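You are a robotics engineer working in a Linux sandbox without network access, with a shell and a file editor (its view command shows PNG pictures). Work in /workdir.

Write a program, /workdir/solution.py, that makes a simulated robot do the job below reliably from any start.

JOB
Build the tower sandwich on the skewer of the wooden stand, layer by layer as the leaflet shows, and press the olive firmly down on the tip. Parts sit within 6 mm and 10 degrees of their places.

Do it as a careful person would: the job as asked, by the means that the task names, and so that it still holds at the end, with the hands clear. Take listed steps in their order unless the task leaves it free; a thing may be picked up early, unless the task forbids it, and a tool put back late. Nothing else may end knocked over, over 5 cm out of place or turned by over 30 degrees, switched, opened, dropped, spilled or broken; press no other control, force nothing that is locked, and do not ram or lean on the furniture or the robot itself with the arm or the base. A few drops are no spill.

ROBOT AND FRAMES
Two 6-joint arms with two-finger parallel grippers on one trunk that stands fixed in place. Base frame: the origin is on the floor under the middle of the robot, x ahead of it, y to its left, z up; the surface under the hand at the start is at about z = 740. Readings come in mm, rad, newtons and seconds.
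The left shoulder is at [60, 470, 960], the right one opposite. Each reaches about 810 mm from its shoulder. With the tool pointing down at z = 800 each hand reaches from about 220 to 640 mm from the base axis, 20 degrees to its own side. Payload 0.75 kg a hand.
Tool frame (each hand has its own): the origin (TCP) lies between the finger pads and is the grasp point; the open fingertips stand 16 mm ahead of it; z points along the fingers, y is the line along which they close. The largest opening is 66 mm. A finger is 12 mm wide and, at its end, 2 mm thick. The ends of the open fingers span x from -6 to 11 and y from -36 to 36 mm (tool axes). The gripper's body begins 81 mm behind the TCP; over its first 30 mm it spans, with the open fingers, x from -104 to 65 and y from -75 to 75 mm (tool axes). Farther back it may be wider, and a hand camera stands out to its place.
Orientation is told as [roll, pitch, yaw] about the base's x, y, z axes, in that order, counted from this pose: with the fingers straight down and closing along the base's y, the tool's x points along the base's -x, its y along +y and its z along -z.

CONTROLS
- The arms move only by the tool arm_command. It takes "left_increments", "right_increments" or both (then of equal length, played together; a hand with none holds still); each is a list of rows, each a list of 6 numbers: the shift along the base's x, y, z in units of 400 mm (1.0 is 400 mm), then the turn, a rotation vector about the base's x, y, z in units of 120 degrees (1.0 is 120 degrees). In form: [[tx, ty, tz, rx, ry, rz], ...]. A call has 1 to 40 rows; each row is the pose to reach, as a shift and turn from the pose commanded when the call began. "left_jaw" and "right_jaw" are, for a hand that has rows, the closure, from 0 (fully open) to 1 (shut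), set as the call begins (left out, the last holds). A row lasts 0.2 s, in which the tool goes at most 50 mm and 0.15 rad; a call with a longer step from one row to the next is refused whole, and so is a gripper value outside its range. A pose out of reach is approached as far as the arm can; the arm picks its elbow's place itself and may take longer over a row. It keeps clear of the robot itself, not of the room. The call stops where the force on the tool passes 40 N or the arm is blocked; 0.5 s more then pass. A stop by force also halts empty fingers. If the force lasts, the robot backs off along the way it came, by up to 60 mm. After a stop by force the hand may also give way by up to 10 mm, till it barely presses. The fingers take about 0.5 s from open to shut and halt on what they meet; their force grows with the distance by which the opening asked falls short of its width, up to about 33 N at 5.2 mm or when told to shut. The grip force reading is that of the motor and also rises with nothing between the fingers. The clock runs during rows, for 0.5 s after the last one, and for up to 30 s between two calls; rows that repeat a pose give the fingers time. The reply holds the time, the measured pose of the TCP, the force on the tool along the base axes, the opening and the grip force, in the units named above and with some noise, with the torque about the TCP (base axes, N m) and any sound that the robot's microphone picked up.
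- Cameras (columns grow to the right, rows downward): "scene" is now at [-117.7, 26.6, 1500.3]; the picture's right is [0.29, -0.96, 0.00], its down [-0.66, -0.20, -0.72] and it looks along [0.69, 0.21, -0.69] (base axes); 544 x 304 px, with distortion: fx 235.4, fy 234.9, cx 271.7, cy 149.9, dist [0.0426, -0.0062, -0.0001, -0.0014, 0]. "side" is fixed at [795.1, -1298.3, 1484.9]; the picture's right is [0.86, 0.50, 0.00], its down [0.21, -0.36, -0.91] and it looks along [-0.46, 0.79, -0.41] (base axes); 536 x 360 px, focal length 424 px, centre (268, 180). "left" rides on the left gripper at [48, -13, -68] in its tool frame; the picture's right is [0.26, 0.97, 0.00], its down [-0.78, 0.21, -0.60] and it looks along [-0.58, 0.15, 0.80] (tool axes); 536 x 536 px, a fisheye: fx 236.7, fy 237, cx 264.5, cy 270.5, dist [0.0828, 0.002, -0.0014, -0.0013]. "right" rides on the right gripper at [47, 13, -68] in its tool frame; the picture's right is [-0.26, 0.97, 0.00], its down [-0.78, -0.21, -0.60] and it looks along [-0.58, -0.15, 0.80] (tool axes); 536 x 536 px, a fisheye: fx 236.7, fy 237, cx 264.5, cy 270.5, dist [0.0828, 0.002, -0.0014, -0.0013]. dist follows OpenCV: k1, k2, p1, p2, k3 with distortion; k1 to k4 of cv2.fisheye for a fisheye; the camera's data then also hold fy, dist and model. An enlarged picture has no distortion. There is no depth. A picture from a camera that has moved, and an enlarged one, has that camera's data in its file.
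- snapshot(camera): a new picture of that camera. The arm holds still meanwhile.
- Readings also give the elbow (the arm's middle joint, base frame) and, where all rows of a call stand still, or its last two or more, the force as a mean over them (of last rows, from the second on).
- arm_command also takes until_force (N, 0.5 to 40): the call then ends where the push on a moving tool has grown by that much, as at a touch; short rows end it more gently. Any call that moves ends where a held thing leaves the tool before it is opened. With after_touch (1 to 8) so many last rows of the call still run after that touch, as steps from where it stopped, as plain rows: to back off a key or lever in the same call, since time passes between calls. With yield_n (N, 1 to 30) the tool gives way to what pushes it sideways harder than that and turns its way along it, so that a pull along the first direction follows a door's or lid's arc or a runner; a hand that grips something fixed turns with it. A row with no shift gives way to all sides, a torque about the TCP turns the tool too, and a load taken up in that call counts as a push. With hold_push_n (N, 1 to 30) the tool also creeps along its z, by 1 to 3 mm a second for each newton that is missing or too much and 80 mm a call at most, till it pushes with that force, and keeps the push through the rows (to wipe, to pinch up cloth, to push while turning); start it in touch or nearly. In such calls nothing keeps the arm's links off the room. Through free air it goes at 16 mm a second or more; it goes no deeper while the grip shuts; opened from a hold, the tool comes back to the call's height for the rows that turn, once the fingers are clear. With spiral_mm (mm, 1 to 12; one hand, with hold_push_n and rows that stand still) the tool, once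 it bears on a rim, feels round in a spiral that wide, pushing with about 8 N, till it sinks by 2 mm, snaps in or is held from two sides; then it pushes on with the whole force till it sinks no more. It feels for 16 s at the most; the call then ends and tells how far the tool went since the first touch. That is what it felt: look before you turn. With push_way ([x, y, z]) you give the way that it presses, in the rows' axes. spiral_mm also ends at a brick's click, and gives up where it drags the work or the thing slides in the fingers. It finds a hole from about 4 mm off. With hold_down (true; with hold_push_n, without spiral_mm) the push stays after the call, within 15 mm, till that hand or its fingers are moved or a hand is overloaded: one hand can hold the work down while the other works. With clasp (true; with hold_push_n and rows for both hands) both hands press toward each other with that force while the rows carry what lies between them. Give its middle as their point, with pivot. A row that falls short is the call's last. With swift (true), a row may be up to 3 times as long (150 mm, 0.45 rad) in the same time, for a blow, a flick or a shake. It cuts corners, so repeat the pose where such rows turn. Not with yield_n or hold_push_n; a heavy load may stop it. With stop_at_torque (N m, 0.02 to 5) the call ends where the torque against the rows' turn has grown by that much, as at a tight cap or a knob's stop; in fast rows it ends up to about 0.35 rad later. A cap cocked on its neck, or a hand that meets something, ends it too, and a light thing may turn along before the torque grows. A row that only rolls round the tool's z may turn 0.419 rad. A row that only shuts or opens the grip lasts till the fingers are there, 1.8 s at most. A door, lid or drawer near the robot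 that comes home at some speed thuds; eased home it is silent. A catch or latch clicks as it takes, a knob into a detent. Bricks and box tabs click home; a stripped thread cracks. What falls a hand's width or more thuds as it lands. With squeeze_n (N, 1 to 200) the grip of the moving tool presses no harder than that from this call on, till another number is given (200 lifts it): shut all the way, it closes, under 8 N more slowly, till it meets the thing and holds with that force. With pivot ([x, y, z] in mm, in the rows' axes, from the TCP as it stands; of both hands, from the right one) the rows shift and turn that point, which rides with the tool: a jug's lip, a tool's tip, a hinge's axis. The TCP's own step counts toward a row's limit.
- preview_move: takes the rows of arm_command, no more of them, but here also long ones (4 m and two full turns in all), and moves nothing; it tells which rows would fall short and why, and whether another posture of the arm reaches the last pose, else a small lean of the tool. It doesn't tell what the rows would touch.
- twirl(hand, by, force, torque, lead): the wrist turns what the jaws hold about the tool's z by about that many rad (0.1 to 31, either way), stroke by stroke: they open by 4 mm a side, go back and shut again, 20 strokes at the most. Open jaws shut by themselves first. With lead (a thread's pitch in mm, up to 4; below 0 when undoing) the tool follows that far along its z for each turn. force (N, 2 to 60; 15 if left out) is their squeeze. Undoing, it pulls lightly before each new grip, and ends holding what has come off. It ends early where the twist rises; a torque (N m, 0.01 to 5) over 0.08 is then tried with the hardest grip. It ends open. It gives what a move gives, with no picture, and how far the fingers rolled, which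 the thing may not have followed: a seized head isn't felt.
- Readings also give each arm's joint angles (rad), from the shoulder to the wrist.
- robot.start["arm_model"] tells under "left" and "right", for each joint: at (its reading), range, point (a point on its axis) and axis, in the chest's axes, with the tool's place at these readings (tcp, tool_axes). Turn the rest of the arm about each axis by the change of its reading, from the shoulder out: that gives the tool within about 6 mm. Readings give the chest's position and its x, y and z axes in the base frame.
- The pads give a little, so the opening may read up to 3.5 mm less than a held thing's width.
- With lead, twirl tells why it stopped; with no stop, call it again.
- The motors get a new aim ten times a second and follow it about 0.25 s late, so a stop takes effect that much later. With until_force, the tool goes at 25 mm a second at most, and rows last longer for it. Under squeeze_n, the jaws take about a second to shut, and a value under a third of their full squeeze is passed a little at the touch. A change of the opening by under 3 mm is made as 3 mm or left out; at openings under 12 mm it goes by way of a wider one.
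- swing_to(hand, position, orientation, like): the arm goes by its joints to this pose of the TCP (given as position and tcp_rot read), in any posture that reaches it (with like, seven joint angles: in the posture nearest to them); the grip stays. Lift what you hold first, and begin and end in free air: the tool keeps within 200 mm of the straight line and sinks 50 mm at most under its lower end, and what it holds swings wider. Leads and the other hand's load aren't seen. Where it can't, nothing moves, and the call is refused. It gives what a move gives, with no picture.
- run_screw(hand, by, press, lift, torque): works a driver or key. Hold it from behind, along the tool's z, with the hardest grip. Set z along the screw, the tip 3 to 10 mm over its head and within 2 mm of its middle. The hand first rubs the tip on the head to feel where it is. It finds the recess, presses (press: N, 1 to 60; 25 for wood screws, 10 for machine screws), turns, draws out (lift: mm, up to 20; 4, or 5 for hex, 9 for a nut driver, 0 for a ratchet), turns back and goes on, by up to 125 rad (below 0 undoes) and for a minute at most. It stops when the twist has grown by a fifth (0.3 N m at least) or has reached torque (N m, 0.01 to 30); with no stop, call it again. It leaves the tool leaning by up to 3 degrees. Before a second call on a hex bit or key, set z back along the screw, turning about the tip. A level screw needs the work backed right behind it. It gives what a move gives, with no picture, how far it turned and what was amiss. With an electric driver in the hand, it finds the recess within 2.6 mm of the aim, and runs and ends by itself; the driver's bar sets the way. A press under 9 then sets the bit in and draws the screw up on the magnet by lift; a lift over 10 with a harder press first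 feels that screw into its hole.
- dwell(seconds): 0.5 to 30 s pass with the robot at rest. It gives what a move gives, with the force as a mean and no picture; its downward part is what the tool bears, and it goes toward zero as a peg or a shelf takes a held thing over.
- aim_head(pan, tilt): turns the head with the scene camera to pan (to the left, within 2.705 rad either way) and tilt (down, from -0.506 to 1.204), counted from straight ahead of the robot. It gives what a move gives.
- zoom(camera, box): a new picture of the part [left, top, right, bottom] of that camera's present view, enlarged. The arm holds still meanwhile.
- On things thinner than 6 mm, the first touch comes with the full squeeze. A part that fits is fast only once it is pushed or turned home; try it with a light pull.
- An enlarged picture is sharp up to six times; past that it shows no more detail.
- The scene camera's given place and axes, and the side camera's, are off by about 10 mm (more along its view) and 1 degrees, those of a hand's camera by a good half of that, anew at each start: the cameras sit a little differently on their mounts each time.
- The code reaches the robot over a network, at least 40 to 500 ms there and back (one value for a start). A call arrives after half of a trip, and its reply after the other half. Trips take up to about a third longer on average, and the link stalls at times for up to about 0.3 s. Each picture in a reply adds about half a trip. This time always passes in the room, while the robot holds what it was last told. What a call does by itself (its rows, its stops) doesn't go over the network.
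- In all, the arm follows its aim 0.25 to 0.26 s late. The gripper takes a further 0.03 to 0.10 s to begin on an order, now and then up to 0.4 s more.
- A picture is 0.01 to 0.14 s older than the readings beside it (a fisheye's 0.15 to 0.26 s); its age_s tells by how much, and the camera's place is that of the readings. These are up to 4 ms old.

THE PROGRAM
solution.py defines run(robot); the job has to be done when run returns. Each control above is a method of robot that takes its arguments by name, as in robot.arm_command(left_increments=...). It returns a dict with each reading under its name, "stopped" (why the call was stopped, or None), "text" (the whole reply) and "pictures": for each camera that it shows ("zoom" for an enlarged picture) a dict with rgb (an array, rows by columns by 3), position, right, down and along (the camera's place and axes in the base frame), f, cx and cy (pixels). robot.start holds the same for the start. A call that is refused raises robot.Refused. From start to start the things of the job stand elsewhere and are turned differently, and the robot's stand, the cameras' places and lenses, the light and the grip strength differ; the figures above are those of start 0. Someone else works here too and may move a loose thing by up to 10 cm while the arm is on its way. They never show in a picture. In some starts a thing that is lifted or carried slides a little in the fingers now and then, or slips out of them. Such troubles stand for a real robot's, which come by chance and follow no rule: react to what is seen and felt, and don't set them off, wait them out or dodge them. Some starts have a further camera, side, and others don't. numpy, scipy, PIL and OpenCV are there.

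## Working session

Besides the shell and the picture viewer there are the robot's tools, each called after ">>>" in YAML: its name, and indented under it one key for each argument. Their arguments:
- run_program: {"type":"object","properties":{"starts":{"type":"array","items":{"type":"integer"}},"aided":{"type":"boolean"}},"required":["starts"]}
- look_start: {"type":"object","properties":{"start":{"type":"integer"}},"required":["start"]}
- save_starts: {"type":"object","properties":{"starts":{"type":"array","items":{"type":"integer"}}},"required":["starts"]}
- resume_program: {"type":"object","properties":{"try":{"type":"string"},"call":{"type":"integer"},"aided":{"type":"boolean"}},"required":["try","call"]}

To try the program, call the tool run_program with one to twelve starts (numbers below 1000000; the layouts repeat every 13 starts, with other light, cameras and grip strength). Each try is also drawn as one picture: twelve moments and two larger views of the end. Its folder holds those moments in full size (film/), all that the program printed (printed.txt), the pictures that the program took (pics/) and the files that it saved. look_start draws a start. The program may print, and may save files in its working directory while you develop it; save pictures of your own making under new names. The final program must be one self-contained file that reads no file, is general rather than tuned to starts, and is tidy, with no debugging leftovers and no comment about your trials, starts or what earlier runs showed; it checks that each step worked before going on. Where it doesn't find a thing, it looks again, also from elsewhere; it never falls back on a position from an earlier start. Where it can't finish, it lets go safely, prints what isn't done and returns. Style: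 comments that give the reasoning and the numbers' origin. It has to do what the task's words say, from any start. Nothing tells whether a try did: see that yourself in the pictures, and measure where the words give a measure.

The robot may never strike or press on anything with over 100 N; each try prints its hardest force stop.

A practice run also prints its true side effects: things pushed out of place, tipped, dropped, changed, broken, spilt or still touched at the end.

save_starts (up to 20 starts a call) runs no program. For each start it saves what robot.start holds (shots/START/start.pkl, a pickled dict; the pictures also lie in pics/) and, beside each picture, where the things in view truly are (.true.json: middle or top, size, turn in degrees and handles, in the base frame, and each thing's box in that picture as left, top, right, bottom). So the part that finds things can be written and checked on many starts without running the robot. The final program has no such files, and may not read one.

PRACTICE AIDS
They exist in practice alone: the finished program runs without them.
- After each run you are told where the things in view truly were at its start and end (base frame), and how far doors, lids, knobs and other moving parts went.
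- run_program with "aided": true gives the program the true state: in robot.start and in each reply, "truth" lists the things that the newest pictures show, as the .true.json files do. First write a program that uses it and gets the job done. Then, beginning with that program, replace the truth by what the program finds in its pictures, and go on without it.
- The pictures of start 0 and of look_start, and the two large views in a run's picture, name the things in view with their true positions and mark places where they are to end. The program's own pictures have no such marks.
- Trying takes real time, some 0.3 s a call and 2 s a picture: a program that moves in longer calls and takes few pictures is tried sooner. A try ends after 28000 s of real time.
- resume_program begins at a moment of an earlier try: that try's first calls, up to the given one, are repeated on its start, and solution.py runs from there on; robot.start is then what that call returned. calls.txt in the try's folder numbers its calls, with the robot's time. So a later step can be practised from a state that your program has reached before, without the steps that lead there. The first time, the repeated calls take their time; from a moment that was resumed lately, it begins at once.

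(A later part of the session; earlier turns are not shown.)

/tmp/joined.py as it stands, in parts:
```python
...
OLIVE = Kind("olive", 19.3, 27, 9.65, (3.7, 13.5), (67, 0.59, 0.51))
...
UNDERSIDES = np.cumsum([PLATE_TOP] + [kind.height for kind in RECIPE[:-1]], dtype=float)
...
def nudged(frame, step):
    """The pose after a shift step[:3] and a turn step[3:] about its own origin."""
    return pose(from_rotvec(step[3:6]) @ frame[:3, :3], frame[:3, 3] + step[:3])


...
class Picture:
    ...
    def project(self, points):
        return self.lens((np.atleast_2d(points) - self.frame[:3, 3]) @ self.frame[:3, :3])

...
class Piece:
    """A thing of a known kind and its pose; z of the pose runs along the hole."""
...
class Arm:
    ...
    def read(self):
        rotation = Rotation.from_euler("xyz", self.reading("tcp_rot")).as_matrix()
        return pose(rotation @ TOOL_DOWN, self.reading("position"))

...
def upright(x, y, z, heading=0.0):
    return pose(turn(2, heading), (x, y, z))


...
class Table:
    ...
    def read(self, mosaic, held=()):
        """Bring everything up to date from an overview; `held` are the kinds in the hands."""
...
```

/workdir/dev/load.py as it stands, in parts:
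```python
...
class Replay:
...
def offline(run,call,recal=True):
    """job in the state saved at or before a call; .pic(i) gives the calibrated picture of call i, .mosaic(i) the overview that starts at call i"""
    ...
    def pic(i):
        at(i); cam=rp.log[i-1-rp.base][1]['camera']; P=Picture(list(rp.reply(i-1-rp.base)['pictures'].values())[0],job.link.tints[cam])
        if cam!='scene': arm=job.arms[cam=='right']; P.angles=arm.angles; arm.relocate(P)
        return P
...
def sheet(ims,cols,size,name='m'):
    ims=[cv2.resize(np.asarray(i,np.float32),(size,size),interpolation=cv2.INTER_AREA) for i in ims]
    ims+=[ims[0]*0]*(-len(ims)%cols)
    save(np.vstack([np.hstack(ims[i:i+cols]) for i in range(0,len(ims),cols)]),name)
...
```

```bash
cd /workdir; cat dev/parts/p6_table.py dev/parts/p8_scene.py; cat dev/t59.py dev/exp_twist.py dev/rec.py dev/build.sh
```

```text
# ---------------------------------------------------------------- the table

def strongest_edge(grey, picture, origin, heading, offsets, half_length, sweep, height):
    """Search lines on the table, across `heading`, for a fall in brightness along it.

    Returns the best heading for each offset and the median fall along that line.
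    """
    falls = []
    headings = heading + np.arange(-sweep, sweep + 1e-6, 0.005)
    for angle in headings:
        ahead, along = turn(2, angle).T[:2]
        grid = (np.r_[origin[:2], height] + offsets[:, None, None] * ahead
                + np.linspace(-half_length, half_length, 41)[:, None] * along)
        before, after = (picture.sample(picture.project((grid + side * ahead).reshape(-1, 3))
                                        .reshape(len(offsets), -1, 2), grey) for side in (-2, 2))
        falls.append(np.median(before - after, axis=1))
    return headings[np.argmax(falls, axis=0)], np.max(falls, axis=0)


def find_board(mosaic, inside):
    """The board as a box: going out from a point on it, the first long fall in brightness."""
    grey, middle, yaw, halves = mosaic.smooth.mean(axis=2), np.r_[inside[:2], 0], 0.0, []
    for quarter, half_length in ((0, 250), (1, 110)):
        reach = []
        for heading in (yaw + quarter * np.pi / 2, yaw + quarter * np.pi / 2 + np.pi):
            offsets = np.arange(20.0, 640)
            headings, falls = strongest_edge(grey, mosaic, middle, heading, offsets, half_length,
                                             0 if reach or quarter else 0.15, BOARD_Z)
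            first = np.argmax(falls > min(0.1 * mosaic.white, 0.7 * falls.max()))
            best = first + np.argmax(falls[first:first + 12])
            reach.append(offsets[best])
            if not quarter and len(reach) == 1:
                yaw = headings[best]
        middle = middle + turn(2, yaw)[:, quarter] * (reach[0] - reach[1]) / 2
        halves.append(sum(reach) / 2)
    return Box(*middle[:2], yaw, *halves, 0, BOARD_Z)


def find_leaflet(mosaic, blobs):
    """The leaflet as boxes, from the tower printed in its middle and its lower edge."""
    towers = [b for b in blobs if b.area > 2500 and b.depth.max() < 45
              and (b.window[0].start < 15 or len(b.mask) > 110)]
    if not towers:
        return []
    tower = max(towers, key=lambda blob: blob.area)
    rim = mosaic.on_level(np.argwhere(tower.mask)[:, ::-1] + tower.corner, TABLE_Z)
    foot = rim[rim[:, 0] < rim[:, 0].min() + 20].mean(axis=0)
    offsets = np.arange(5.0, 70)
    headings, falls = strongest_edge(mosaic.smooth.mean(axis=2), mosaic, foot, np.pi, offsets,
                                     170, 0.5, TABLE_Z)
    yaw = headings[np.argmax(falls)] - np.pi
    back = turn(2, yaw)[:, 0]
    foot = foot - back * offsets[np.argmax(falls)]
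    # A tent card 430 mm wide and 300 mm high whose face leans back by 100 mm: five steps.
    return [Box(*(foot + back * 110)[:2], yaw, 110 - 20 * step, 220, 0, TABLE_Z + 60 * (step + 1))
            for step in range(5)]


def grain_of(mosaic, stand, hidden):
    """Heading of the wood's grain: the lines along which the disc's brightness is most even."""
    span = np.arange(-68.0, 69)
    offsets = np.stack(np.meshgrid(span, span), axis=-1)
    spots = place(pose(position=(*stand, PLATE_TOP)), np.pad(offsets.reshape(-1, 2), ((0, 0), (0, 1))))
    pixels = mosaic.project(spots).reshape(offsets.shape)
    skewer = mosaic.project([(*stand, PLATE_TOP), (*stand, TIP_Z)])
    across = unit(skewer[1] - skewer[0])[::-1] * [1, -1]
    wood = ((np.linalg.norm(offsets, axis=2) < 68) & (np.abs((pixels - skewer[0]) @ across) > 7)
            & (mosaic.sample(pixels, np.float32(hidden)) == 0))
    values = mosaic.sample(pixels).mean(axis=2) * wood
    # What changes more slowly than over 4 mm is shadow, not grain.
    shadow = ndimage.gaussian_filter(values, 4) / (ndimage.gaussian_filter(1.0 * wood, 4) + 1e-6)
    offsets, values = offsets[wood], np.clip(values - shadow, -5, 5)[wood]
    headings, contrasts = np.radians(np.arange(0, 180, 0.5)), []
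    for heading in headings:
        line = np.round(offsets @ [-np.sin(heading), np.cos(heading)] / 2).astype(int) + 34
        means = np.bincount(line, values) / np.maximum(np.bincount(line), 1)
        contrasts.append(np.var(means[line]))
    return headings[np.argmax(contrasts)] + 0.03  # the grain slants by 2 degrees to the stand's axes


# ---------------------------------------------------------------- hole and tip

def ring(radius, level=0.0, count=32):
    """Points of a circle round the z axis, and their outward directions."""
    outward = turn(2, np.arange(count) * 2 * np.pi / count)[:, :, 0]
    return outward * radius + level * UP, outward


def match_edges(picture, plane, points, outward, weights, reach, window=None, sharp=0.3):
    """The shift along a plane's x and y that lays an outline best on the picture's edges, and
    how well it then fits (0: no better than chance, 1: perfectly).

    Points and directions are in the plane's frame. The outline is wanted on an edge where its
    weight is above zero, and off any edge where it is below. A window gives the half axes of an
    ellipse outside of which no edge counts. A change by the share `sharp` in a mm is a clear edge.
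    """
    pitch = 0.15
    eye = place(np.linalg.inv(plane), picture.frame[None, :3, 3])[0]
    flat = (eye + (points - eye) * eye[2] / (eye[2] - points[:, 2:]))[:, :2]
    low = flat.min(axis=0) - reach
    xs, ys = (np.arange(a, b + 1, pitch) for a, b in zip(low, flat.max(axis=0) + reach))
    grid = np.stack([*np.meshgrid(xs, ys, indexing="ij"), np.zeros((len(xs), len(ys)))], axis=-1)
    pixels = picture.project(place(plane, grid.reshape(-1, 3))).reshape(len(xs), len(ys), 2)
    shade = np.log(picture.sample(pixels, picture.smooth) + 20)
    slopes = np.stack([ndimage.gaussian_filter(shade, (0.8, 0.8, 0), order=order) / pitch
                       for order in ((1, 0, 0), (0, 1, 0))], axis=-1)
    if window is not None:
        slopes[np.linalg.norm(grid[..., :2] / window, axis=2) > 1] = 0
    size = np.round(2 * np.array(reach) / pitch).astype(int) + 1
    scores = np.zeros(size)
    corners = np.round((flat - flat.min(axis=0)) / pitch).astype(int)
    for (i, j), (x, y), weight in zip(corners, unit(outward[:, :2]), weights):
        # Any clear edge counts alike, however strong; edges in the wrong direction are texture.
        across, along = np.moveaxis(np.tanh(np.linalg.norm(
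            slopes[i:i + size[0], j:j + size[1]] @ np.float32([[x, -y], [y, x]]), axis=2) / sharp), 2, 0)
        scores += weight * (across - 0.6 * along * (weight > 0))
    scores = ndimage.gaussian_filter(scores / weights[weights > 0].sum(), 0.7)
    global SC; SC = scores  # DEV
    shifts = np.moveaxis(np.indices(size), 0, 2) * pitch - reach
    # Of fits that are about equally good, the smaller shift is the likelier.
    best = np.unravel_index(np.argmax(scores - 0.07 * np.sum((shifts / reach) ** 2, axis=2)), size)
    return shifts[best], scores[best]


def sight_hole(picture, piece, squash, leeway):
    """A held piece's pose after the place of its hole in a picture, and how clear that is.

    The hole is 8 mm wide and ringed by a chamfer of 10.6 mm, or by the rim of the cherry tomato's
    flat of 16 mm. Like the whole piece it is squashed by the grip, along the piece's y.
    """
    scale, chamfer = np.array([1, squash, 1]), chamfer_of(piece.kind)
    (outer, outward), (inner, _) = ring((5.3 if chamfer else 8) * scale), ring(4 * scale, -chamfer)
    frame = piece.frame
    for reach in ((leeway, 4), (1, 1)):  # the second time with the perspective put right
        top = frame @ pose(position=UP * piece.kind.height / 2)
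        shift, clarity = match_edges(picture, top, np.r_[outer, inner], np.r_[outward, outward] / scale,
                                     np.repeat([0.7, 1], len(outer)), reach)
        frame = frame @ pose(position=(*shift, 0))
    return Piece(piece.kind, frame), clarity


def sight_outline(picture, piece, squash, leeway):
    """The same for a piece that shows no hole, after its outline."""
    eye = place(np.linalg.inv(piece.frame), picture.frame[None, :3, 3])[0]
    points = vertices(piece.kind) * [1, squash, 1]
    flat = eye + (points - eye) * eye[2] / (eye[2] - points[:, 2:])
    outward = ring(1)[1]
    rim = flat[np.argmax(flat @ outward.T, axis=0)]
    shift, clarity = match_edges(picture, piece.frame, rim, outward, np.ones(len(rim)), (leeway, 3))
    return Piece(piece.kind, piece.frame @ pose(position=(*shift, 0))), clarity


def sight_swing(picture, piece, squash):
    """The pose after the piece's swing between the pads, and how clear that is. It shows in where
    the hole's lower end is seen, against a plain ground, within its upper one."""
    depth = piece.kind.height - 2 * chamfer_of(piece.kind)
    mouth = piece.frame @ pose(position=UP * depth / 2)
    points, outward = ring(4 * np.array([1, squash, 1]), -depth)
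    eye = place(np.linalg.inv(mouth), picture.frame[None, :3, 3])[0]
    far = outward @ unit(eye * [1, 1, 0]) < -0.5  # the upper rim hides the rest
    shift, clarity = match_edges(picture, mouth, points[far], outward[far], np.ones(far.sum()),
                                 (0.3 * depth, 0.15 * depth), window=(3.5, 3.5 * squash), sharp=0.8)
    # Only a ball can also swing sideways.
    swing = np.array([shift[1] * (piece.kind is CHERRY), -shift[0], 0]) * (1 / depth + 1 / eye[2])
    return Piece(piece.kind, mouth @ pose(from_rotvec(swing)) @ pose(position=-UP * depth / 2)), clarity


def sight_tip(picture, near, leeway):
    """The skewer's x and y from a picture taken aslant from above, and how clear that is.

    Chrome mirrors the room, so only its shape tells: a shaft 5 mm thick that narrows over its
    last 8 mm to a flat of 2.2 mm. An outline has calm outside it, unlike the streaks within.
    """
    for reach in (leeway, 1):
        across = unit(np.cross(np.r_[near, 0] - picture.frame[:3, 3], UP))
        depths = np.tile(np.arange(2.0, 17), 2)[:, None]
        sides = np.repeat([across, -across], len(depths) // 2, axis=0)
        shaft = sides * np.minimum(1.1 + 1.4 * depths / 8, 2.5) - depths * UP
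        flat, round_ = ring(1.1, count=16)
        beyond = round_ @ np.cross(UP, across) > 0
        calm, calm_way = np.r_[shaft, flat[beyond]], np.r_[sides, round_[beyond]]
        weights = np.r_[np.ones(len(shaft) + len(flat)), np.full(len(calm), -0.5)]
        shift, clarity = match_edges(picture, pose(position=(*near, TIP_Z)),
                                     np.r_[shaft, flat, calm + 0.8 * calm_way],
                                     np.r_[sides, round_, calm_way], weights, (reach, reach), sharp=0.6)
        near = near + shift
    return near, clarity


# ---------------------------------------------------------------- what is where

def upright(x, y, z, heading=0.0):
    return pose(turn(2, heading), (x, y, z))


def heading_of(frame):
    return np.arctan2(frame[1, 0], frame[0, 0])


def cover(picture, piece, scale=1.0):
    """Mask of a piece in a picture, made smaller or larger about its middle."""
    return silhouette(picture, piece.middle + scale * (piece.surface - piece.middle))


class Table:
    """What is known of the things on the table."""

    def __init__(self):
        self.stand = None  # x, y of the skewer
        self.grain = 0.0  # heading of the stand's wood grain, to which the squares are laid
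        self.board = None
        self.leaflet = []
        self.pieces = []  # those that lie about
        self.held = Counter()  # the kinds that were in the hands at the last overview
        self.built = 0  # how many layers are on the skewer
        self.view = None  # the last overview in which everything was accounted for

    def layer(self, number):
        """A layer of the recipe in its place."""
        kind = RECIPE[number]
        return Piece(kind, upright(*self.stand, UNDERSIDES[number] + kind.height / 2, self.grain))

    def grown(self, built):
        """The table as it will be with so many layers."""
        later = copy(self)
        later.built = built
        return later

    def missing(self):
        return Counter(RECIPE[self.built:]) - Counter(piece.kind for piece in self.pieces) - self.held

    def tower(self):
        """Posts for the stand's disc and for each layer, however that is turned."""
        return [post(*self.stand, PLATE.width / 2, PLATE_TOP)] + [
            post(*self.stand, np.linalg.norm(vertices(kind)[:, :2], axis=1).max(), foot + kind.height)
            for kind, foot in zip(RECIPE[:self.built], UNDERSIDES)]

    def loose(self, without=None):
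        return self.leaflet + [box_around(piece) for piece in self.pieces if piece is not without]

    def supports(self):
        """What a piece can lie or lean on: table, board, the stand's disc, and other pieces."""
        return ([Box(0, 0, 0, 2000, 2000, 0, TABLE_Z), self.board, self.tower()[0]]
                + [box_around(piece) for piece in self.pieces if piece.tilt < 0.15])

    def things(self, without=None):
        # The skewer counts thicker than it is, as a knock at its tip would topple the stand.
        return self.loose(without) + self.tower() + [post(*self.stand, 7, TIP_Z + 5)]

    def boxes(self):
        return [self.board] + self.things()

    def wide_berth(self):
        """The boxes for a long round without an overview, in which the stand may be moved."""
        return self.boxes() + [post(*self.stand, 100, TIP_Z)]

    def shades(self, picture):
        """Masks of the stand's disc and of the layers in a picture, with 2 mm to spare."""
        posts = self.tower()
        masks = [silhouette(picture, np.r_[ring(box.corner + 2, foot)[0], ring(box.corner + 2, box.top + 2)[0]]
                            + [*self.stand, 0]) for box, foot in zip(posts, [BOARD_Z, *UNDERSIDES])]
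        return masks[0], np.any([masks[0] & False] + masks[1:], axis=0)

    def find_stand(self, mosaic):
        """The stand's disc is by far the broadest patch of colour."""
        depth = ndimage.distance_transform_edt(ndimage.binary_fill_holes(mosaic.vivid))
        if depth.max() < 55:
            raise Trouble("the stand isn't to be seen")
        deepest = np.unravel_index(depth.argmax(), depth.shape)[::-1]
        middle = mosaic.on_level(deepest, PLATE_TOP - PLATE.height / 2)[0]
        near = silhouette(mosaic, ring(PLATE.width / 2 + 22)[0] + middle)
        disc = max(find_blobs(mosaic, mosaic.vivid & near), key=lambda blob: blob.area)
        self.stand = fit_pose(PLATE, upright(*middle), [Outline(disc, middle)],
                              [20, 20, 0.1, 1e-3, 1e-3, 1e-3])[0][:2, 3]

    def count_layers(self, mosaic, changed):
        """The next layer has arrived if such a piece has left the table, and the layer's place
        has changed to its colour."""
        self.built = min(self.built, len(RECIPE) - 1)  # the olive alone can come off again
        layer = self.layer(self.built)
        patch = Blob(mosaic, np.s_[0:, 0:], cover(mosaic, layer, 0.75))
        note("  grown?", "%.2f %.1f" % (changed[patch.mask].mean(), patch.colour_cost(layer.kind, mosaic.white)), patch.hsv / [1, 1, mosaic.white])  # DEV
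        if (self.missing()[layer.kind] and changed[patch.mask].mean() > 0.6
                and patch.colour_cost(layer.kind, mosaic.white) < 15):
            self.built += 1

    def not_wood(self, picture):
        """Mask of what lies on the stand's disc. Gloss and shadow leave the wood's hue within
        3 degrees; toast, the most alike of what the tower can hide, is 7 degrees from it."""
        disc, layers = self.shades(picture)
        wood = disc & ~layers & picture.vivid
        hue = Blob(picture, np.s_[0:, 0:], wood).hsv[0] if wood.any() else 0
        return ndimage.binary_opening(disc & (picture.hue_apart(hue) > 4), np.ones((5, 5)))

    def add_pieces(self, picture, least, strange):
        """Find the missing pieces among the patches of colour that no known thing explains.
        What is `strange` on a known thing is a piece that has fallen on it."""
        known, layers = self.shades(picture)
        for piece in self.pieces:
            known |= cover(picture, piece, 1.15)
        blobs = []
        for blob in find_blobs(picture, picture.vivid & ~layers & (~known | strange), least):
            spot = picture.on_level(blob.middle, TABLE_Z)[0]
            if (WORK_X[0] < spot[0] < WORK_X[1] and WORK_Y[0] < spot[1] < WORK_Y[1]
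                    and not (self.leaflet and sideways(self.leaflet[:1], spot)[0] < 0)):
                blobs.append(blob)
        found = identify(blobs, list(self.missing().elements()), picture.white, self.supports())
        if len(found) < 5: [note("  found", str(p), "tilt %.2f" % p.tilt) for p in found]  # DEV
        self.pieces += found

    def read(self, mosaic, held=()):
        """Bring everything up to date from an overview; `held` are the kinds in the hands."""
        before = self.stand
        self.find_stand(mosaic)
        if before is None:
            self.board = find_board(mosaic, self.stand)
            self.leaflet = find_leaflet(mosaic, find_blobs(mosaic, least=200))
            self.view = mosaic
        disc, layers = self.shades(mosaic)
        if before is None or np.linalg.norm(self.stand - before) > 3:
            self.grain = grain_of(mosaic, self.stand, layers)
        changed = mosaic.changes(self.view)
        bared = changed & self.view.vivid & ~mosaic.vivid

        def has_gone(piece):  # what the tower hides is taken to lie where it was last seen
            patch = cover(mosaic, piece) & ~disc & ~layers
            return max(changed[patch].sum() / 0.6, bared[patch].sum() / 0.1) > patch.sum() + 20

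        self.held = Counter(held)
        self.pieces = [piece for piece in self.pieces if not has_gone(piece)]
        self.count_layers(mosaic, changed)
        self.add_pieces(mosaic, 200, ndimage.binary_opening(changed, np.ones((5, 5))))
        if not self.missing() and self.built < len(RECIPE):
            self.view = mosaic
        note("table", self.built, self.stand, "%.1f" % np.degrees(self.grain), len(self.pieces), [k.name for k in self.missing().elements()])  # DEV
# enlarged olive in the overviews and in the hand's pictures
exec(open('/workdir/dev/load.py').read())
run=sys.argv[1]; job=offline(run,750); ims=[]
for c in map(int,sys.argv[2:]):
    best=None
    for k in range(c-5,c+1):
        if job.rp.log[k-1][0]!='zoom': continue
        P=job.pic(k); P.frame=nudged(P.given,job.scene_error)
        px=P.project([(*job.table.stand,992)])[0]; m=np.minimum(px,P.size-px).min()
        if best is None or m>best[0]: best=(m,P,px)
    _,P,px=best
    im=cv2.resize(cv2.getRectSubPix(P.rgb,(80,80),tuple(map(float,px))),(260,260),interpolation=cv2.INTER_CUBIC); cv2.putText(im,str(c),(2,14),0,0.5,(0,0,255),2); ims.append(im)
for c in range(742,len(job.rp.log)+1):
    n,kw,r=job.rp.log[c-1]
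    if n=='zoom' and kw['camera']!='scene': im=cv2.resize(job.pic(c).rgb,(260,260)); cv2.putText(im,str(c),(2,14),0,0.5,(0,0,255),2); ims.append(im)
sheet(ims,5,260)


def run(robot):
    job = resumed(robot, "027_start315", 514)
    log = read_rec("027_start315")["log"]
    arm = job.arms[1]
    for c in (515, 516, 517):
        job.link.command("arm_command", **log[c - 1][1])
        note(c, place(arm.tool, PINCH[None])[0])
    arm.lead = Arm.FRICTION * [0, -1, 0, 0, 0, 0]
    arm.glide(shifted(arm.tool, 10 * UP), stride=4, rest=1)
    note(place(arm.tool, PINCH[None])[0])
    arm.glide(arm.tool @ pose(position=-45 * UP), rest=1)
    note(place(arm.tool, PINCH[None])[0])


# ---- DEV recorder
import pickle, traceback, time, os
np.set_printoptions(precision=2, suppress=True, linewidth=200)
class Rec:
    def __init__(s, robot):
        s._r = robot; s.start = robot.start; s.Refused = robot.Refused; s.log = []; s.t = Counter(); s.states = []; s.base = 0
    def __getattr__(s, name):
        def f(**kw):
            t = time.time(); r = getattr(s._r, name)(**kw); s.t[name] += time.time() - t
            c = {k: v for k, v in r.items()}
            if c.get("pictures"):
                c["pictures"] = {k: dict(v, rgb=cv2.imencode(".png", v["rgb"])[1]) for k, v in c["pictures"].items()}
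            with open("rec.stream", "ab") as out: pickle.dump((name, kw, c), out)
            s.log.append(0)
            if r.get("stopped"): note("  [%s stopped: %s]" % (name, r["stopped"]))
            for k in r:
                if "out of reach" in k: note("  [short: %s]" % str(r[k])[:150])
            for l in r["text"].split("\n"):
                if "sound" in l or "hear" in l: note("  [%s]" % l)
            return r
        return f
def snap(job):
    t = job.table
    REC.states.append(dict(call=len(REC.log) + REC.base, scene=job.scene_error, arms=[(a.errors, a.lead, a.held and (a.held.kind.name, a.held.frame)) for a in job.arms],
        stand=t.stand, grain=t.grain, board=tuple(t.board), leaflet=[tuple(b) for b in t.leaflet], layers=t.built, pieces=[(p.kind.name, p.frame) for p in t.pieces], view=t.view and getattr(t.view, "call", None)))
    dump_state()
def dump_state():
    pickle.dump(dict(start=REC.start, states=REC.states, base=REC.base), open("state.pkl", "wb"))
def restore(job, st):
    kinds = {k.name: k for k in RECIPE}; t = job.table
    job.scene_error = st["scene"]
    for a, (e, l, h) in zip(job.arms, st["arms"]): a.errors, a.lead, a.held = e if len(e) > 17 else np.r_[e[:10], 0, 0, e[10], 0, 0, e[11:]], l, h and Piece(kinds[h[0]], h[1])
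    t.stand, t.grain, t.board, t.leaflet = st["stand"], st["grain"], Box(*st["board"]), [Box(*b) for b in st["leaflet"]]
    t.built = st["layers"]; t.pieces = [Piece(kinds[n], f) for n, f in st["pieces"]]
def read_rec(run):
    if os.path.exists("/workdir/runs/%s/rec.pkl" % run): return pickle.load(open("/workdir/runs/%s/rec.pkl" % run, "rb"))
    d = pickle.load(open("/workdir/runs/%s/state.pkl" % run, "rb")); d["log"] = []
    with open("/workdir/runs/%s/rec.stream" % run, "rb") as f:
        while True:
            try: d["log"].append(pickle.load(f))
            except Exception: return d
def resumed(robot, run, call):
    d = pickle.load(open("/workdir/runs/%s/state.pkl" % run, "rb")); now = robot.start
    robot.start = d["start"]; robot.base = call; job = Job(robot); job.link.readings = now
    st = [s for s in d["states"] if s["call"] <= call][-1]; restore(job, st)
    if st.get("view"):
        r = read_rec(st["view"][0]); i = st["view"][1] - r["base"] - 1
        ps = [Picture(dict(v, rgb=cv2.imdecode(v["rgb"], 1)), job.link.tints["scene"]) for l in r["log"][i:i + 7] for v in l[2]["pictures"].values()]
        m = job.table.view = stitch(ps[0], ps[1:]); m.frame = nudged(m.given, job.scene_error); m.call = st["view"]
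    return job
_run = run
def run(robot):
    global REC
    REC = r = Rec(robot); t = time.time(); dump_state()
    try: _run(r)
    except Exception: traceback.print_exc(file=__import__("sys").stdout)
    finally:
        dump_state()
        print("real %.0f s" % (time.time() - t), {k: round(v) for k, v in r.t.items()}, "cpu %.0f" % time.process_time(), "MB", __import__("resource").getrusage(0).ru_maxrss // 1024)
def note(*a):
    with open("log.txt", "a") as f: print("%4d" % (len(REC.log) + REC.base), *a, file=f)
def stamp(m): m.call = (os.path.basename(os.getcwd()), len(REC.log) + REC.base - 6)
def trace(): note(traceback.format_exc().strip().split("\n")[-1], "<", " ".join("%s:%d" % (f.name, f.lineno) for f in traceback.extract_tb(__import__("sys").exc_info()[2])[1:]))
#!/bin/bash
# build.sh [experiment.py] : dev build with recorder;  build.sh final : clean build
cd /workdir
if [ "$1" = final ]; then cat dev/parts/p*.py | grep -v '# DEV$' > solution.py
else cat dev/parts/p*.py $1 dev/rec.py > solution.py; fi
python3 -m py_compile solution.py
```

```bash
cd /workdir; tail -130 runs/030_start316/log.txt
```

```text
 610   down [-0.81 -0.25  0.86] [3.7, -0.9, 5.3] 28.8
 622   grown? 1.00 0.1 [32.71  0.57  0.79]
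 622 table 15 [439.37  48.97] 89.7 4 []
 622 LAYER 16 frankfurter at (325, 168, 760) tilt 0.00 left lean -0.7 cost 0.0 heading 94 
 624   locate [-0.74  0.43  0.03] [ 0. -0.  1.] 0.47
 624     both [-0.64  0.38  0.04] [ 0. -0.  1.] 0.54
 626   at grip [ 1.05  0.15  0.66  0.2   0.34 -0.11]
 629   held [-0.45  0.4 ] 0.65 swing 0.1 0.77 width 20.9 4.2
 632   tip [ 0.05 -0.4 ] 0.66 heading -180 cost 0.0
 634   held [0.15 0.55] 0.64 swing -0.0 0.00 width 20.9 3.9
 637   through [-1.18  0.25  4.05]
 638   held [ 0.3 -0.2] 0.62 swing -0.0 0.00 width 20.9 3.5
 640   down [-0.35  0.81  0.08] [1.7, -3.9, 6.5] 20.9
 653   grown? 1.00 0.9 [14.01  0.58  0.56]
 653 table 16 [439.36  48.96] 89.7 3 []
 653 LAYER 17 small toast at (298, 99, 758) tilt 0.00 left lean -0.55 cost 0.6 heading 23 
 655   locate [-0.1   0.62 -0.01] [-0.  0.  1.] 0.75
 655     both [-0.02  0.42 -0.02] [-0.  0.  1.] 0.45
 657   locate [-0.32  0.38 -0.01] [-0.  0.  1.] 0.73
 657     both [-0.24  0.25  0.  ] [-0.  0.  1.] 0.48
 659   at grip [-0.41  0.55 -0.79  0.09  0.   -0.27]
 662   held [ 0.   -0.35] 0.59 swing 0.2 0.79 width 28.4 5.3
 664   tip [-0.1   0.65] 0.62 heading 90 cost 0.0
 666   held [-0.3  0.4] 0.62 swing -0.0 0.00 width 28.4 4.7
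 671   through [0.84 0.72 0.47]
 672   held [-0.15 -0.05] 0.61 swing -0.0 0.00 width 28.4 5.3
 674   down [-0.16 -0.64 -0.26] [3.3, -1.3, 4.9] 28.4
 686   grown? 1.00 0.1 [32.48  0.58  0.78]
 686 table 17 [439.36  48.98] 89.7 2 []
 686 LAYER 18 cherry tomato at (370, -186, 763) tilt 0.00 right lean -0.7 cost 0.0 heading -32 
 688   locate [ 0.55 -0.14 -0.03] [-0.  0.  1.] 0.13
 688     both [ 0.54 -0.15 -0.03] [-0.  0.  1.] 0.16
 690   at grip [-0.44  0.56 -0.48 -0.03 -0.33  0.02]
 693   held [-1.35 -0.2 ] 0.67 swing 0.5 0.84 width 23.4 4.4
 696   tip [ 0.2  -0.25] 0.47 heading -148 cost 0.0
 698   held [0.9  0.55] 0.73 swing 0.0 0.00 width 23.4 4.8
 700   through [-0.04 -1.6  -2.01]
 701   held [-0.15 -0.2 ] 0.72 swing 0.0 0.00 width 23.4 4.1
 703   down [-0.47 -0.26  1.47] [0.5, 3.0, 4.2] 23.4
 716   grown? 1.00 0.1 [3.78 0.78 0.71]
 716 table 18 [439.36  48.98] 89.7 1 []
 716 LAYER 19 olive at (549, 25, 765) tilt 0.00 right lean -0.7 cost 2.1 heading -104 
 718   locate [ 3.11 -0.21  0.  ] [-0.  0.  1.] 0.13
 718     both [ 3.09 -0.2  -0.02] [-0.  0.  1.] 0.23
 723   at grip [ 0.01  0.63  1.08  0.38 -0.07  0.13]
 726   held [-0.2  0.6] 0.66 swing 0.0 0.00 width 18.0 5.1
 727   [short: row 24 (row 24: the arm is stretched; short by 3.0 mm and 0.052 rad)]
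 728   [short: row 2 (row 2: the arm is stretched; short by 3.0 mm and 0.052 rad)]
 732   tip [ 0.05 -0.4 ] 0.42 heading -152 cost 0.0
 734   held [-1.1 -0.3] 0.64 swing 0.0 0.00 width 18.0 3.9
 739   through [-0.78 -0.4  -0.71]
 740   held [-0.05  0.  ] 0.63 swing 0.0 0.00 width 18.0 4.5
 741   down [-0.42 -0.1   0.16] [8.8, 15.6, 5.8] 17.6
 754   grown? 1.00 0.6 [68.38  0.62  0.44]
 754 table 19 [439.35  48.97] 89.7 0 []
 754 PRESS left 85 -0.08
 757   press [-0.34 -0.22  2.12] [7.56, -3.88, 2.44]
 758   press [-0.68  1.77 -1.06] [2.84, -2.6, 4.24]
 759   press [-0.46  0.46 -0.79] [-11.92, 8.64, 0.77]
 760   press [ 0.92 -0.68 -0.66] [-13.51, 8.46, 1.94]
 761   press [ 0.41 -1.26 -1.41] [4.63, -1.04, 8.39]
 762   press [ 0.1  -1.15 -1.99] [8.21, -5.01, 10.3]
 763   press [-0.01 -0.95 -2.28] [7.17, -4.91, 11.44]
 764   press [-0.39 -0.36 -3.48] [0.59, -2.73, 11.3]
 765   press [ 0.13 -0.38 -3.43] [8.83, -6.6, 14.23]
 766   press [ 0.13 -0.27 -3.53] [5.55, -5.88, 14.97]
 767   press [-0.44 -0.12 -3.55] [-1.3, -2.24, 13.15]
 768   press [-0.53 -0.31 -3.64] [0.95, -1.73, 16.72]
 769   press [-0.53 -0.31 -3.74] [0.87, -2.34, 18.57]
 770   press [-0.21 -0.4  -3.75] [-0.86, -1.13, 19.44]
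 771   press [-0.11 -0.39 -3.76] [-5.11, -0.14, 18.77]
 772   press [ 0.86 -0.81 -3.89] [5.89, -5.71, 23.66]
 774 <run_path>.Trouble: the olive hasn't snapped home < advance:2019 press:1999
 782   grown? 0.97 0.1 [68.32  0.62  0.52]
 782 table 19 [439.39  49.15] 89.7 0 []
 782 PRESS left 180 -0.08
 787   press [ 0.19  0.36 -0.06] [-1.47, 4.84, 2.37]
 788   press [-0.71 -1.37 -2.22] [1.54, -3.69, 4.76]
 789   press [-0.69 -1.17 -3.64] [-0.97, 0.63, 4.06]
 790   press [ 0.31 -0.66 -3.94] [-0.47, -0.68, 5.58]
 791   press [ 0.66 -0.35 -4.01] [1.9, -6.08, 7.74]
 792   press [-0.05  0.01 -4.04] [3.29, -5.0, 8.98]
 793   press [ 0.76 -0.07 -4.3 ] [0.1, -4.88, 10.93]
 794   press [ 0.27  0.14 -4.29] [-1.23, 4.14, 9.02]
 795   press [-0.14  0.09 -4.34] [-3.36, 8.76, 8.94]
 796   press [ 0.19 -0.42 -4.42] [2.01, -7.52, 16.31]
 797   press [ 0.65 -0.28 -4.5 ] [2.2, -8.8, 18.35]
 798   press [ 0.21  0.2  -4.7 ] [-1.39, 4.83, 15.35]
 799   press [ 0.19 -0.12 -4.68] [-1.03, 0.75, 18.84]
 800   press [ 1.46 -0.46 -5.02] [1.54, -8.51, 23.7]
 801   press [ 0.95  0.   -5.2 ] [1.68, -1.38, 21.5]
 802   press [ 0.28  0.14 -4.88] [-0.1, 3.85, 20.75]
 804 <run_path>.Trouble: the olive hasn't snapped home < advance:2019 press:1999
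 813   grown? 0.98 0.1 [68.3   0.62  0.51]
 813 table 19 [439.31  49.34] 89.7 0 []
 813 PRESS right 270 -0.06
 816   press [-1.8  -0.8  -1.67] [10.66, 9.02, 1.88]
 817   press [-0.12 -0.59 -1.2 ] [-11.68, -10.33, 0.33]
 818   press [ 0.39  0.65 -1.47] [-11.32, -9.9, 2.08]
 819   press [-0.41  0.4  -1.76] [-2.51, -0.75, 6.39]
 820   press [-0.31  0.3  -1.76] [-4.1, -2.37, 7.07]
 821   press [ 1.1   0.13 -2.06] [7.38, 5.68, 11.56]
 822   press [ 0.61  0.23 -1.89] [5.55, 5.12, 11.24]
 823   press [-1.29 -0.19 -2.11] [1.36, 1.72, 11.55]
 824   press [-0.51  0.75 -2.27] [5.48, 3.13, 13.71]
 825   press [-0.91  0.42 -2.05] [-4.38, -1.95, 11.98]
 826   press [-0.    0.8  -2.29] [5.37, 4.53, 17.21]
 827   press [-0.5   0.54 -2.19] [-4.76, -2.49, 14.35]
 828   press [-0.81  0.2  -2.05] [-7.39, -4.26, 14.11]
 829   press [-0.51  0.4  -2.15] [-10.79, -7.2, 16.01]
 830   press [-0.31  0.4  -2.15] [-5.25, -2.08, 19.23]
 831   press [-0.1   0.26 -2.28] [-7.03, -3.25, 19.5]
 833 <run_path>.Trouble: the olive hasn't snapped home < advance:2019 press:1999
 841   grown? 1.00 0.5 [67.93  0.63  0.46]
 841 table 19 [439.39  49.3 ] 89.7 0 []
 841 PRESS right 200 -0.06
 845   press [-0.41 -1.11  3.15] [-5.4, -14.13, -0.3]
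 846   press [-0.04 -0.47 -1.12] [-4.42, -9.54, 1.77]
 847   press [ 0.51  1.06 -1.4 ] [1.19, 3.38, 4.68]
 848   press [ 0.36  1.44 -1.85] [5.78, 14.22, 5.85]
 849   press [-0.08 -0.37 -1.64] [4.61, 7.4, 8.01]
 850   press [-0.39  0.06 -1.66] [-2.7, -4.58, 6.31]
 851   press [-0.32  0.74 -1.66] [2.22, 6.82, 10.79]
 852   press [ 0.08  0.22 -1.81] [4.53, 9.42, 12.65]
 853   press [ 0.29 -1.2  -1.86] [-3.77, -10.49, 8.11]
 854   press [ 1.08  0.33 -1.8 ] [0.44, 1.57, 12.7]
 855   [heard: snap]
 855   press [ 0.21 -0.15 -1.68] [2.29, 2.26, 14.69]
 866   grown? 1.00 0.5 [68.25  0.63  0.46]
 866 table 19 [439.31  49.23] 89.7 0 []
```

```bash
cd /workdir; for r in runs/026_* runs/027_* runs/030_*; do echo "$r: $(grep -c PRESS $r/log.txt) $(grep PRESS $r/log.txt | head -1) | steps $(grep -c '  press' $r/log.txt) | last: $(grep '  press' $r/log.txt | tail -1)"; done
```

```text
runs/026_start301: 1  757 PRESS left 85 -0.08 | steps 7 | last:  766   press [-0.3  -0.46 -2.63] [8.14, -6.24, 12.59]
runs/026_start302: 1  766 PRESS left 185 -0.08 | steps 9 | last:  778   press [ 0.69 -0.36 -3.06] [2.56, -3.75, 14.38]
runs/026_start303: 1  730 PRESS left 85 -0.08 | steps 11 | last:  743   press [ 0.71 -0.04 -2.74] [-1.06, -0.41, 15.06]
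runs/026_start304: 1  787 PRESS left 85 -0.09 | steps 9 | last:  798   press [ 0.35  0.17 -2.16] [-4.94, 0.35, 13.02]
runs/026_start305: 1  732 PRESS right 190 -0.07 | steps 8 | last:  743   press [-0.04 -0.43 -1.64] [0.16, 0.6, 11.23]
runs/026_start306: 1  734 PRESS left 90 -0.08 | steps 8 | last:  744   press [-0.46 -0.11 -2.47] [-0.84, -2.01, 11.89]
runs/026_start307: 1  735 PRESS left 90 -0.08 | steps 10 | last:  747   press [ 0.52  0.49 -1.89] [2.44, -1.93, 15.95]
runs/027_start308: 1  931 PRESS left 190 -0.08 | steps 11 | last:  945   press [ 0.33  0.   -2.98] [4.95, -4.15, 15.66]
runs/027_start309: 1  813 PRESS left 95 -0.09 | steps 7 | last:  823   press [-0.35 -0.45 -1.99] [-2.91, 3.23, 13.23]
runs/027_start310: 1  729 PRESS left 80 -0.08 | steps 9 | last:  740   press [-0.57 -0.29 -2.46] [-2.51, -2.49, 13.03]
runs/027_start311: 1  714 PRESS left 90 -0.07 | steps 12 | last:  729   press [-0.79 -1.03 -3.1 ] [-4.61, 3.69, 13.82]
runs/027_start312: 1  916 PRESS left 185 -0.07 | steps 7 | last:  926   press [ 0.06  0.44 -2.23] [3.9, -1.76, 10.85]
runs/027_start313: 1  717 PRESS left 80 -0.09 | steps 11 | last:  730   press [ 0.6   0.56 -2.66] [-11.33, 1.88, 17.9]
runs/027_start315: 1  767 PRESS left 185 -0.08 | steps 11 | last:  781   press [ 0.6  -0.21 -2.61] [-3.14, 3.34, 16.5]
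runs/030_start316: 4  754 PRESS left 85 -0.08 | steps 59 | last:  855   press [ 0.21 -0.15 -1.68] [2.29, 2.26, 14.69]
runs/030_start317: 1  792 PRESS left 85 -0.09 | steps 9 | last:  803   press [-0.64 -0.62 -2.55] [0.66, -1.82, 16.45]
runs/030_start318: 1  743 PRESS right 190 -0.07 | steps 8 | last:  754   press [-0.2  -0.17 -1.55] [-1.95, -4.92, 10.36]
runs/030_start319: 1  762 PRESS left 90 -0.08 | steps 9 | last:  773   press [-0.09 -0.72 -2.88] [5.0, -3.19, 15.23]
runs/030_start320: 1  756 PRESS left 90 -0.08 | steps 10 | last:  769   press [-0.02  0.18 -2.45] [-5.71, 0.44, 15.93]
runs/030_start321: 1  930 PRESS left 190 -0.08 | steps 9 | last:  942   press [-0.02  0.17 -3.02] [9.27, -10.15, 14.59]
runs/030_start328: 1  784 PRESS left 185 -0.08 | steps 9 | last:  796   press [ 0.57  0.42 -2.67] [1.84, -2.88, 15.35]
```

```bash
cd /workdir; cat dev/load.py; cat > dev/t60.py <<'EOF'
# olive before and after the press, all runs
exec(open('/workdir/dev/load.py').read())
import re,glob,os
ims=[]
for run in sys.argv[1:]:
    log=open('/workdir/runs/%s/log.txt'%run).read().split('\n')
    calls=[int(l.split()[0]) for l in log if ' table 19 ' in l]
    job=offline(run,calls[0]-3)
    for c in (calls[0],calls[-1]):
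        best=None
        for k in range(c-5,c+1):
            if job.rp.log[k-1][0]!='zoom': continue
            P=job.pic(k); P.frame=nudged(P.given,job.scene_error)
            px=P.project([(*job.table.stand,992)])[0]; m=np.minimum(px,P.size-px).min()
            if best is None or m>best[0]: best=(m,P,px)
        _,P,px=best
        im=cv2.resize(cv2.getRectSubPix(P.rgb,(80,80),tuple(map(float,px))),(200,200),interpolation=cv2.INTER_CUBIC)
        px2=P.project(Piece(OLIVE,upright(*job.table.stand,UNDERSIDES[-1]+13.5)).surface)
        hull=cv2.convexHull(np.int32(((px2-px)*2.5+100)*8))
        cv2.polylines(im,[hull],True,(255,0,0),1,cv2.LINE_AA,3)
        cv2.putText(im,run[-3:]+' '+str(c),(2,14),0,0.5,(0,0,255),2); ims.append(im)
sheet(ims,8,200)
EOF
python3 dev/t60.py 030_start316 030_start317 030_start318 030_start319 030_start320 030_start321 030_start328 027_start308 027_start309 027_start310 027_start311 027_start312 027_start313 027_start315 026_start301 026_start302
```

```text
import glob,pickle,sys,json,os,time
_src=''.join(open(f).read() for f in sorted(glob.glob('/workdir/dev/parts/p*.py')))
open('/tmp/joined.py','w').write(_src)
exec(compile(_src,'/tmp/joined.py','exec'))
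np.set_printoptions(precision=2,suppress=True,linewidth=220)
def save(img,name='m'): cv2.imwrite(f'/workdir/dev/out/{name}.png',np.clip(img,0,255).astype(np.uint8)[...,::-1] if img.ndim==3 else np.clip(img,0,255).astype(np.uint8))
def truth(s):
    seen={}
    for f in glob.glob(f'/workdir/shots/{s%13}/pics/*.true.json'):
        for t in json.load(open(f))['things']: seen[(t['name'],tuple(t['centre']))]=t
    return list(seen.values())
class Replay:
    """serves the recorded replies in order"""
    class Refused(Exception): pass
    def __init__(s,run):
        d=read_rec(run); s.start=d['start']; s.log=d['log']; s.i=0; s.base=d.get('base',0)
    def reply(s,i):
        r=dict(s.log[i][2])
        if r.get('pictures'): r['pictures']={k:dict(v,rgb=cv2.imdecode(v['rgb'],1)) for k,v in r['pictures'].items()}
        return r
    def __getattr__(s,name):
        def f(**kw):
            if s.i>=len(s.log): raise EOFError
            assert s.log[s.i][0]==name,(s.i,s.log[s.i][0],name)
            s.i+=1; return s.reply(s.i-1)
        return f
_r=open('/workdir/dev/rec.py').read(); exec(_r[_r.index('def restore'):_r.index('def resumed')])
def snap(job): pass
def stamp(m): pass
def trace(): import traceback; traceback.print_exc()
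def offline(run,call,recal=True):
    """job in the state saved at or before a call; .pic(i) gives the calibrated picture of call i, .mosaic(i) the overview that starts at call i"""
    rp=Replay(run); job=Job(rp); job.rp=rp; st=pickle.load(open(f'/workdir/runs/{run}/state.pkl','rb'))['states']
    restore(job,([s for s in st if s['call']<=call] or st[:1])[-1])
    if recal and os.path.exists(f'/workdir/runs/{run}/recal.pkl'):
        es,job.scene_error=pickle.load(open(f'/workdir/runs/{run}/recal.pkl','rb'))
        for a,e in zip(job.arms,es): a.errors=e
    def at(i):
        j=i-1-rp.base
        while j>=0 and rp.log[j][0] in('zoom','snapshot'): j-=1
        job.link.readings=rp.reply(j) if j>=0 else rp.start
    def pic(i):
        at(i); cam=rp.log[i-1-rp.base][1]['camera']; P=Picture(list(rp.reply(i-1-rp.base)['pictures'].values())[0],job.link.tints[cam])
        if cam!='scene': arm=job.arms[cam=='right']; P.angles=arm.angles; arm.relocate(P)
        return P
    def mosaic(i):
        m=stitch(pic(i),[pic(i+k) for k in range(1,7)]); m.frame=nudged(m.given,job.scene_error); return m
    job.at,job.pic,job.mosaic=at,pic,mosaic
    v=([s for s in st if s['call']<=call] or st[:1])[-1].get('view')
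    if v: job.table.view=mosaic(v[1]) if v[0]==run else offline(v[0],0).mosaic(v[1]); job.table.view.frame=nudged(job.table.view.given,job.scene_error)
    at(call)
    return job
def sheet(ims,cols,size,name='m'):
    ims=[cv2.resize(np.asarray(i,np.float32),(size,size),interpolation=cv2.INTER_AREA) for i in ims]
    ims+=[ims[0]*0]*(-len(ims)%cols)
    save(np.vstack([np.hstack(ims[i:i+cols]) for i in range(0,len(ims),cols)]),name)
def poly(im,px,c): cv2.polylines(im,[(px*16).astype(np.int32)],True,c,1,cv2.LINE_8,4)
def note(*a): print(*a)
NAMES={'large toast square':LARGE_TOAST,'medium toast square':MEDIUM_TOAST,'small toast square':SMALL_TOAST,'chicken patty':PATTY,'cheddar square':CHEDDAR,'tomato round':TOMATO,'omelette square':OMELETTE,'sausage round':SAUSAGE,'cucumber round':CUCUMBER}
def from_truth(s):
    class R: start=pickle.load(open(f'/workdir/shots/{s}/start.pkl','rb')); Refused=Exception
    job=Job(R)
    for t in truth(s):
        if 'stand' in t['name']: job.table.stand=np.array(t['centre'][:2]); job.table.grain=np.radians(t['yaw'])
        elif t['name'] in NAMES: job.table.pieces.append(Piece(NAMES[t['name']],upright(*t['centre'],np.radians(t['yaw']))))
    job.table.board=Box(457,90,0,159,438,0,BOARD_Z)
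    return job
```

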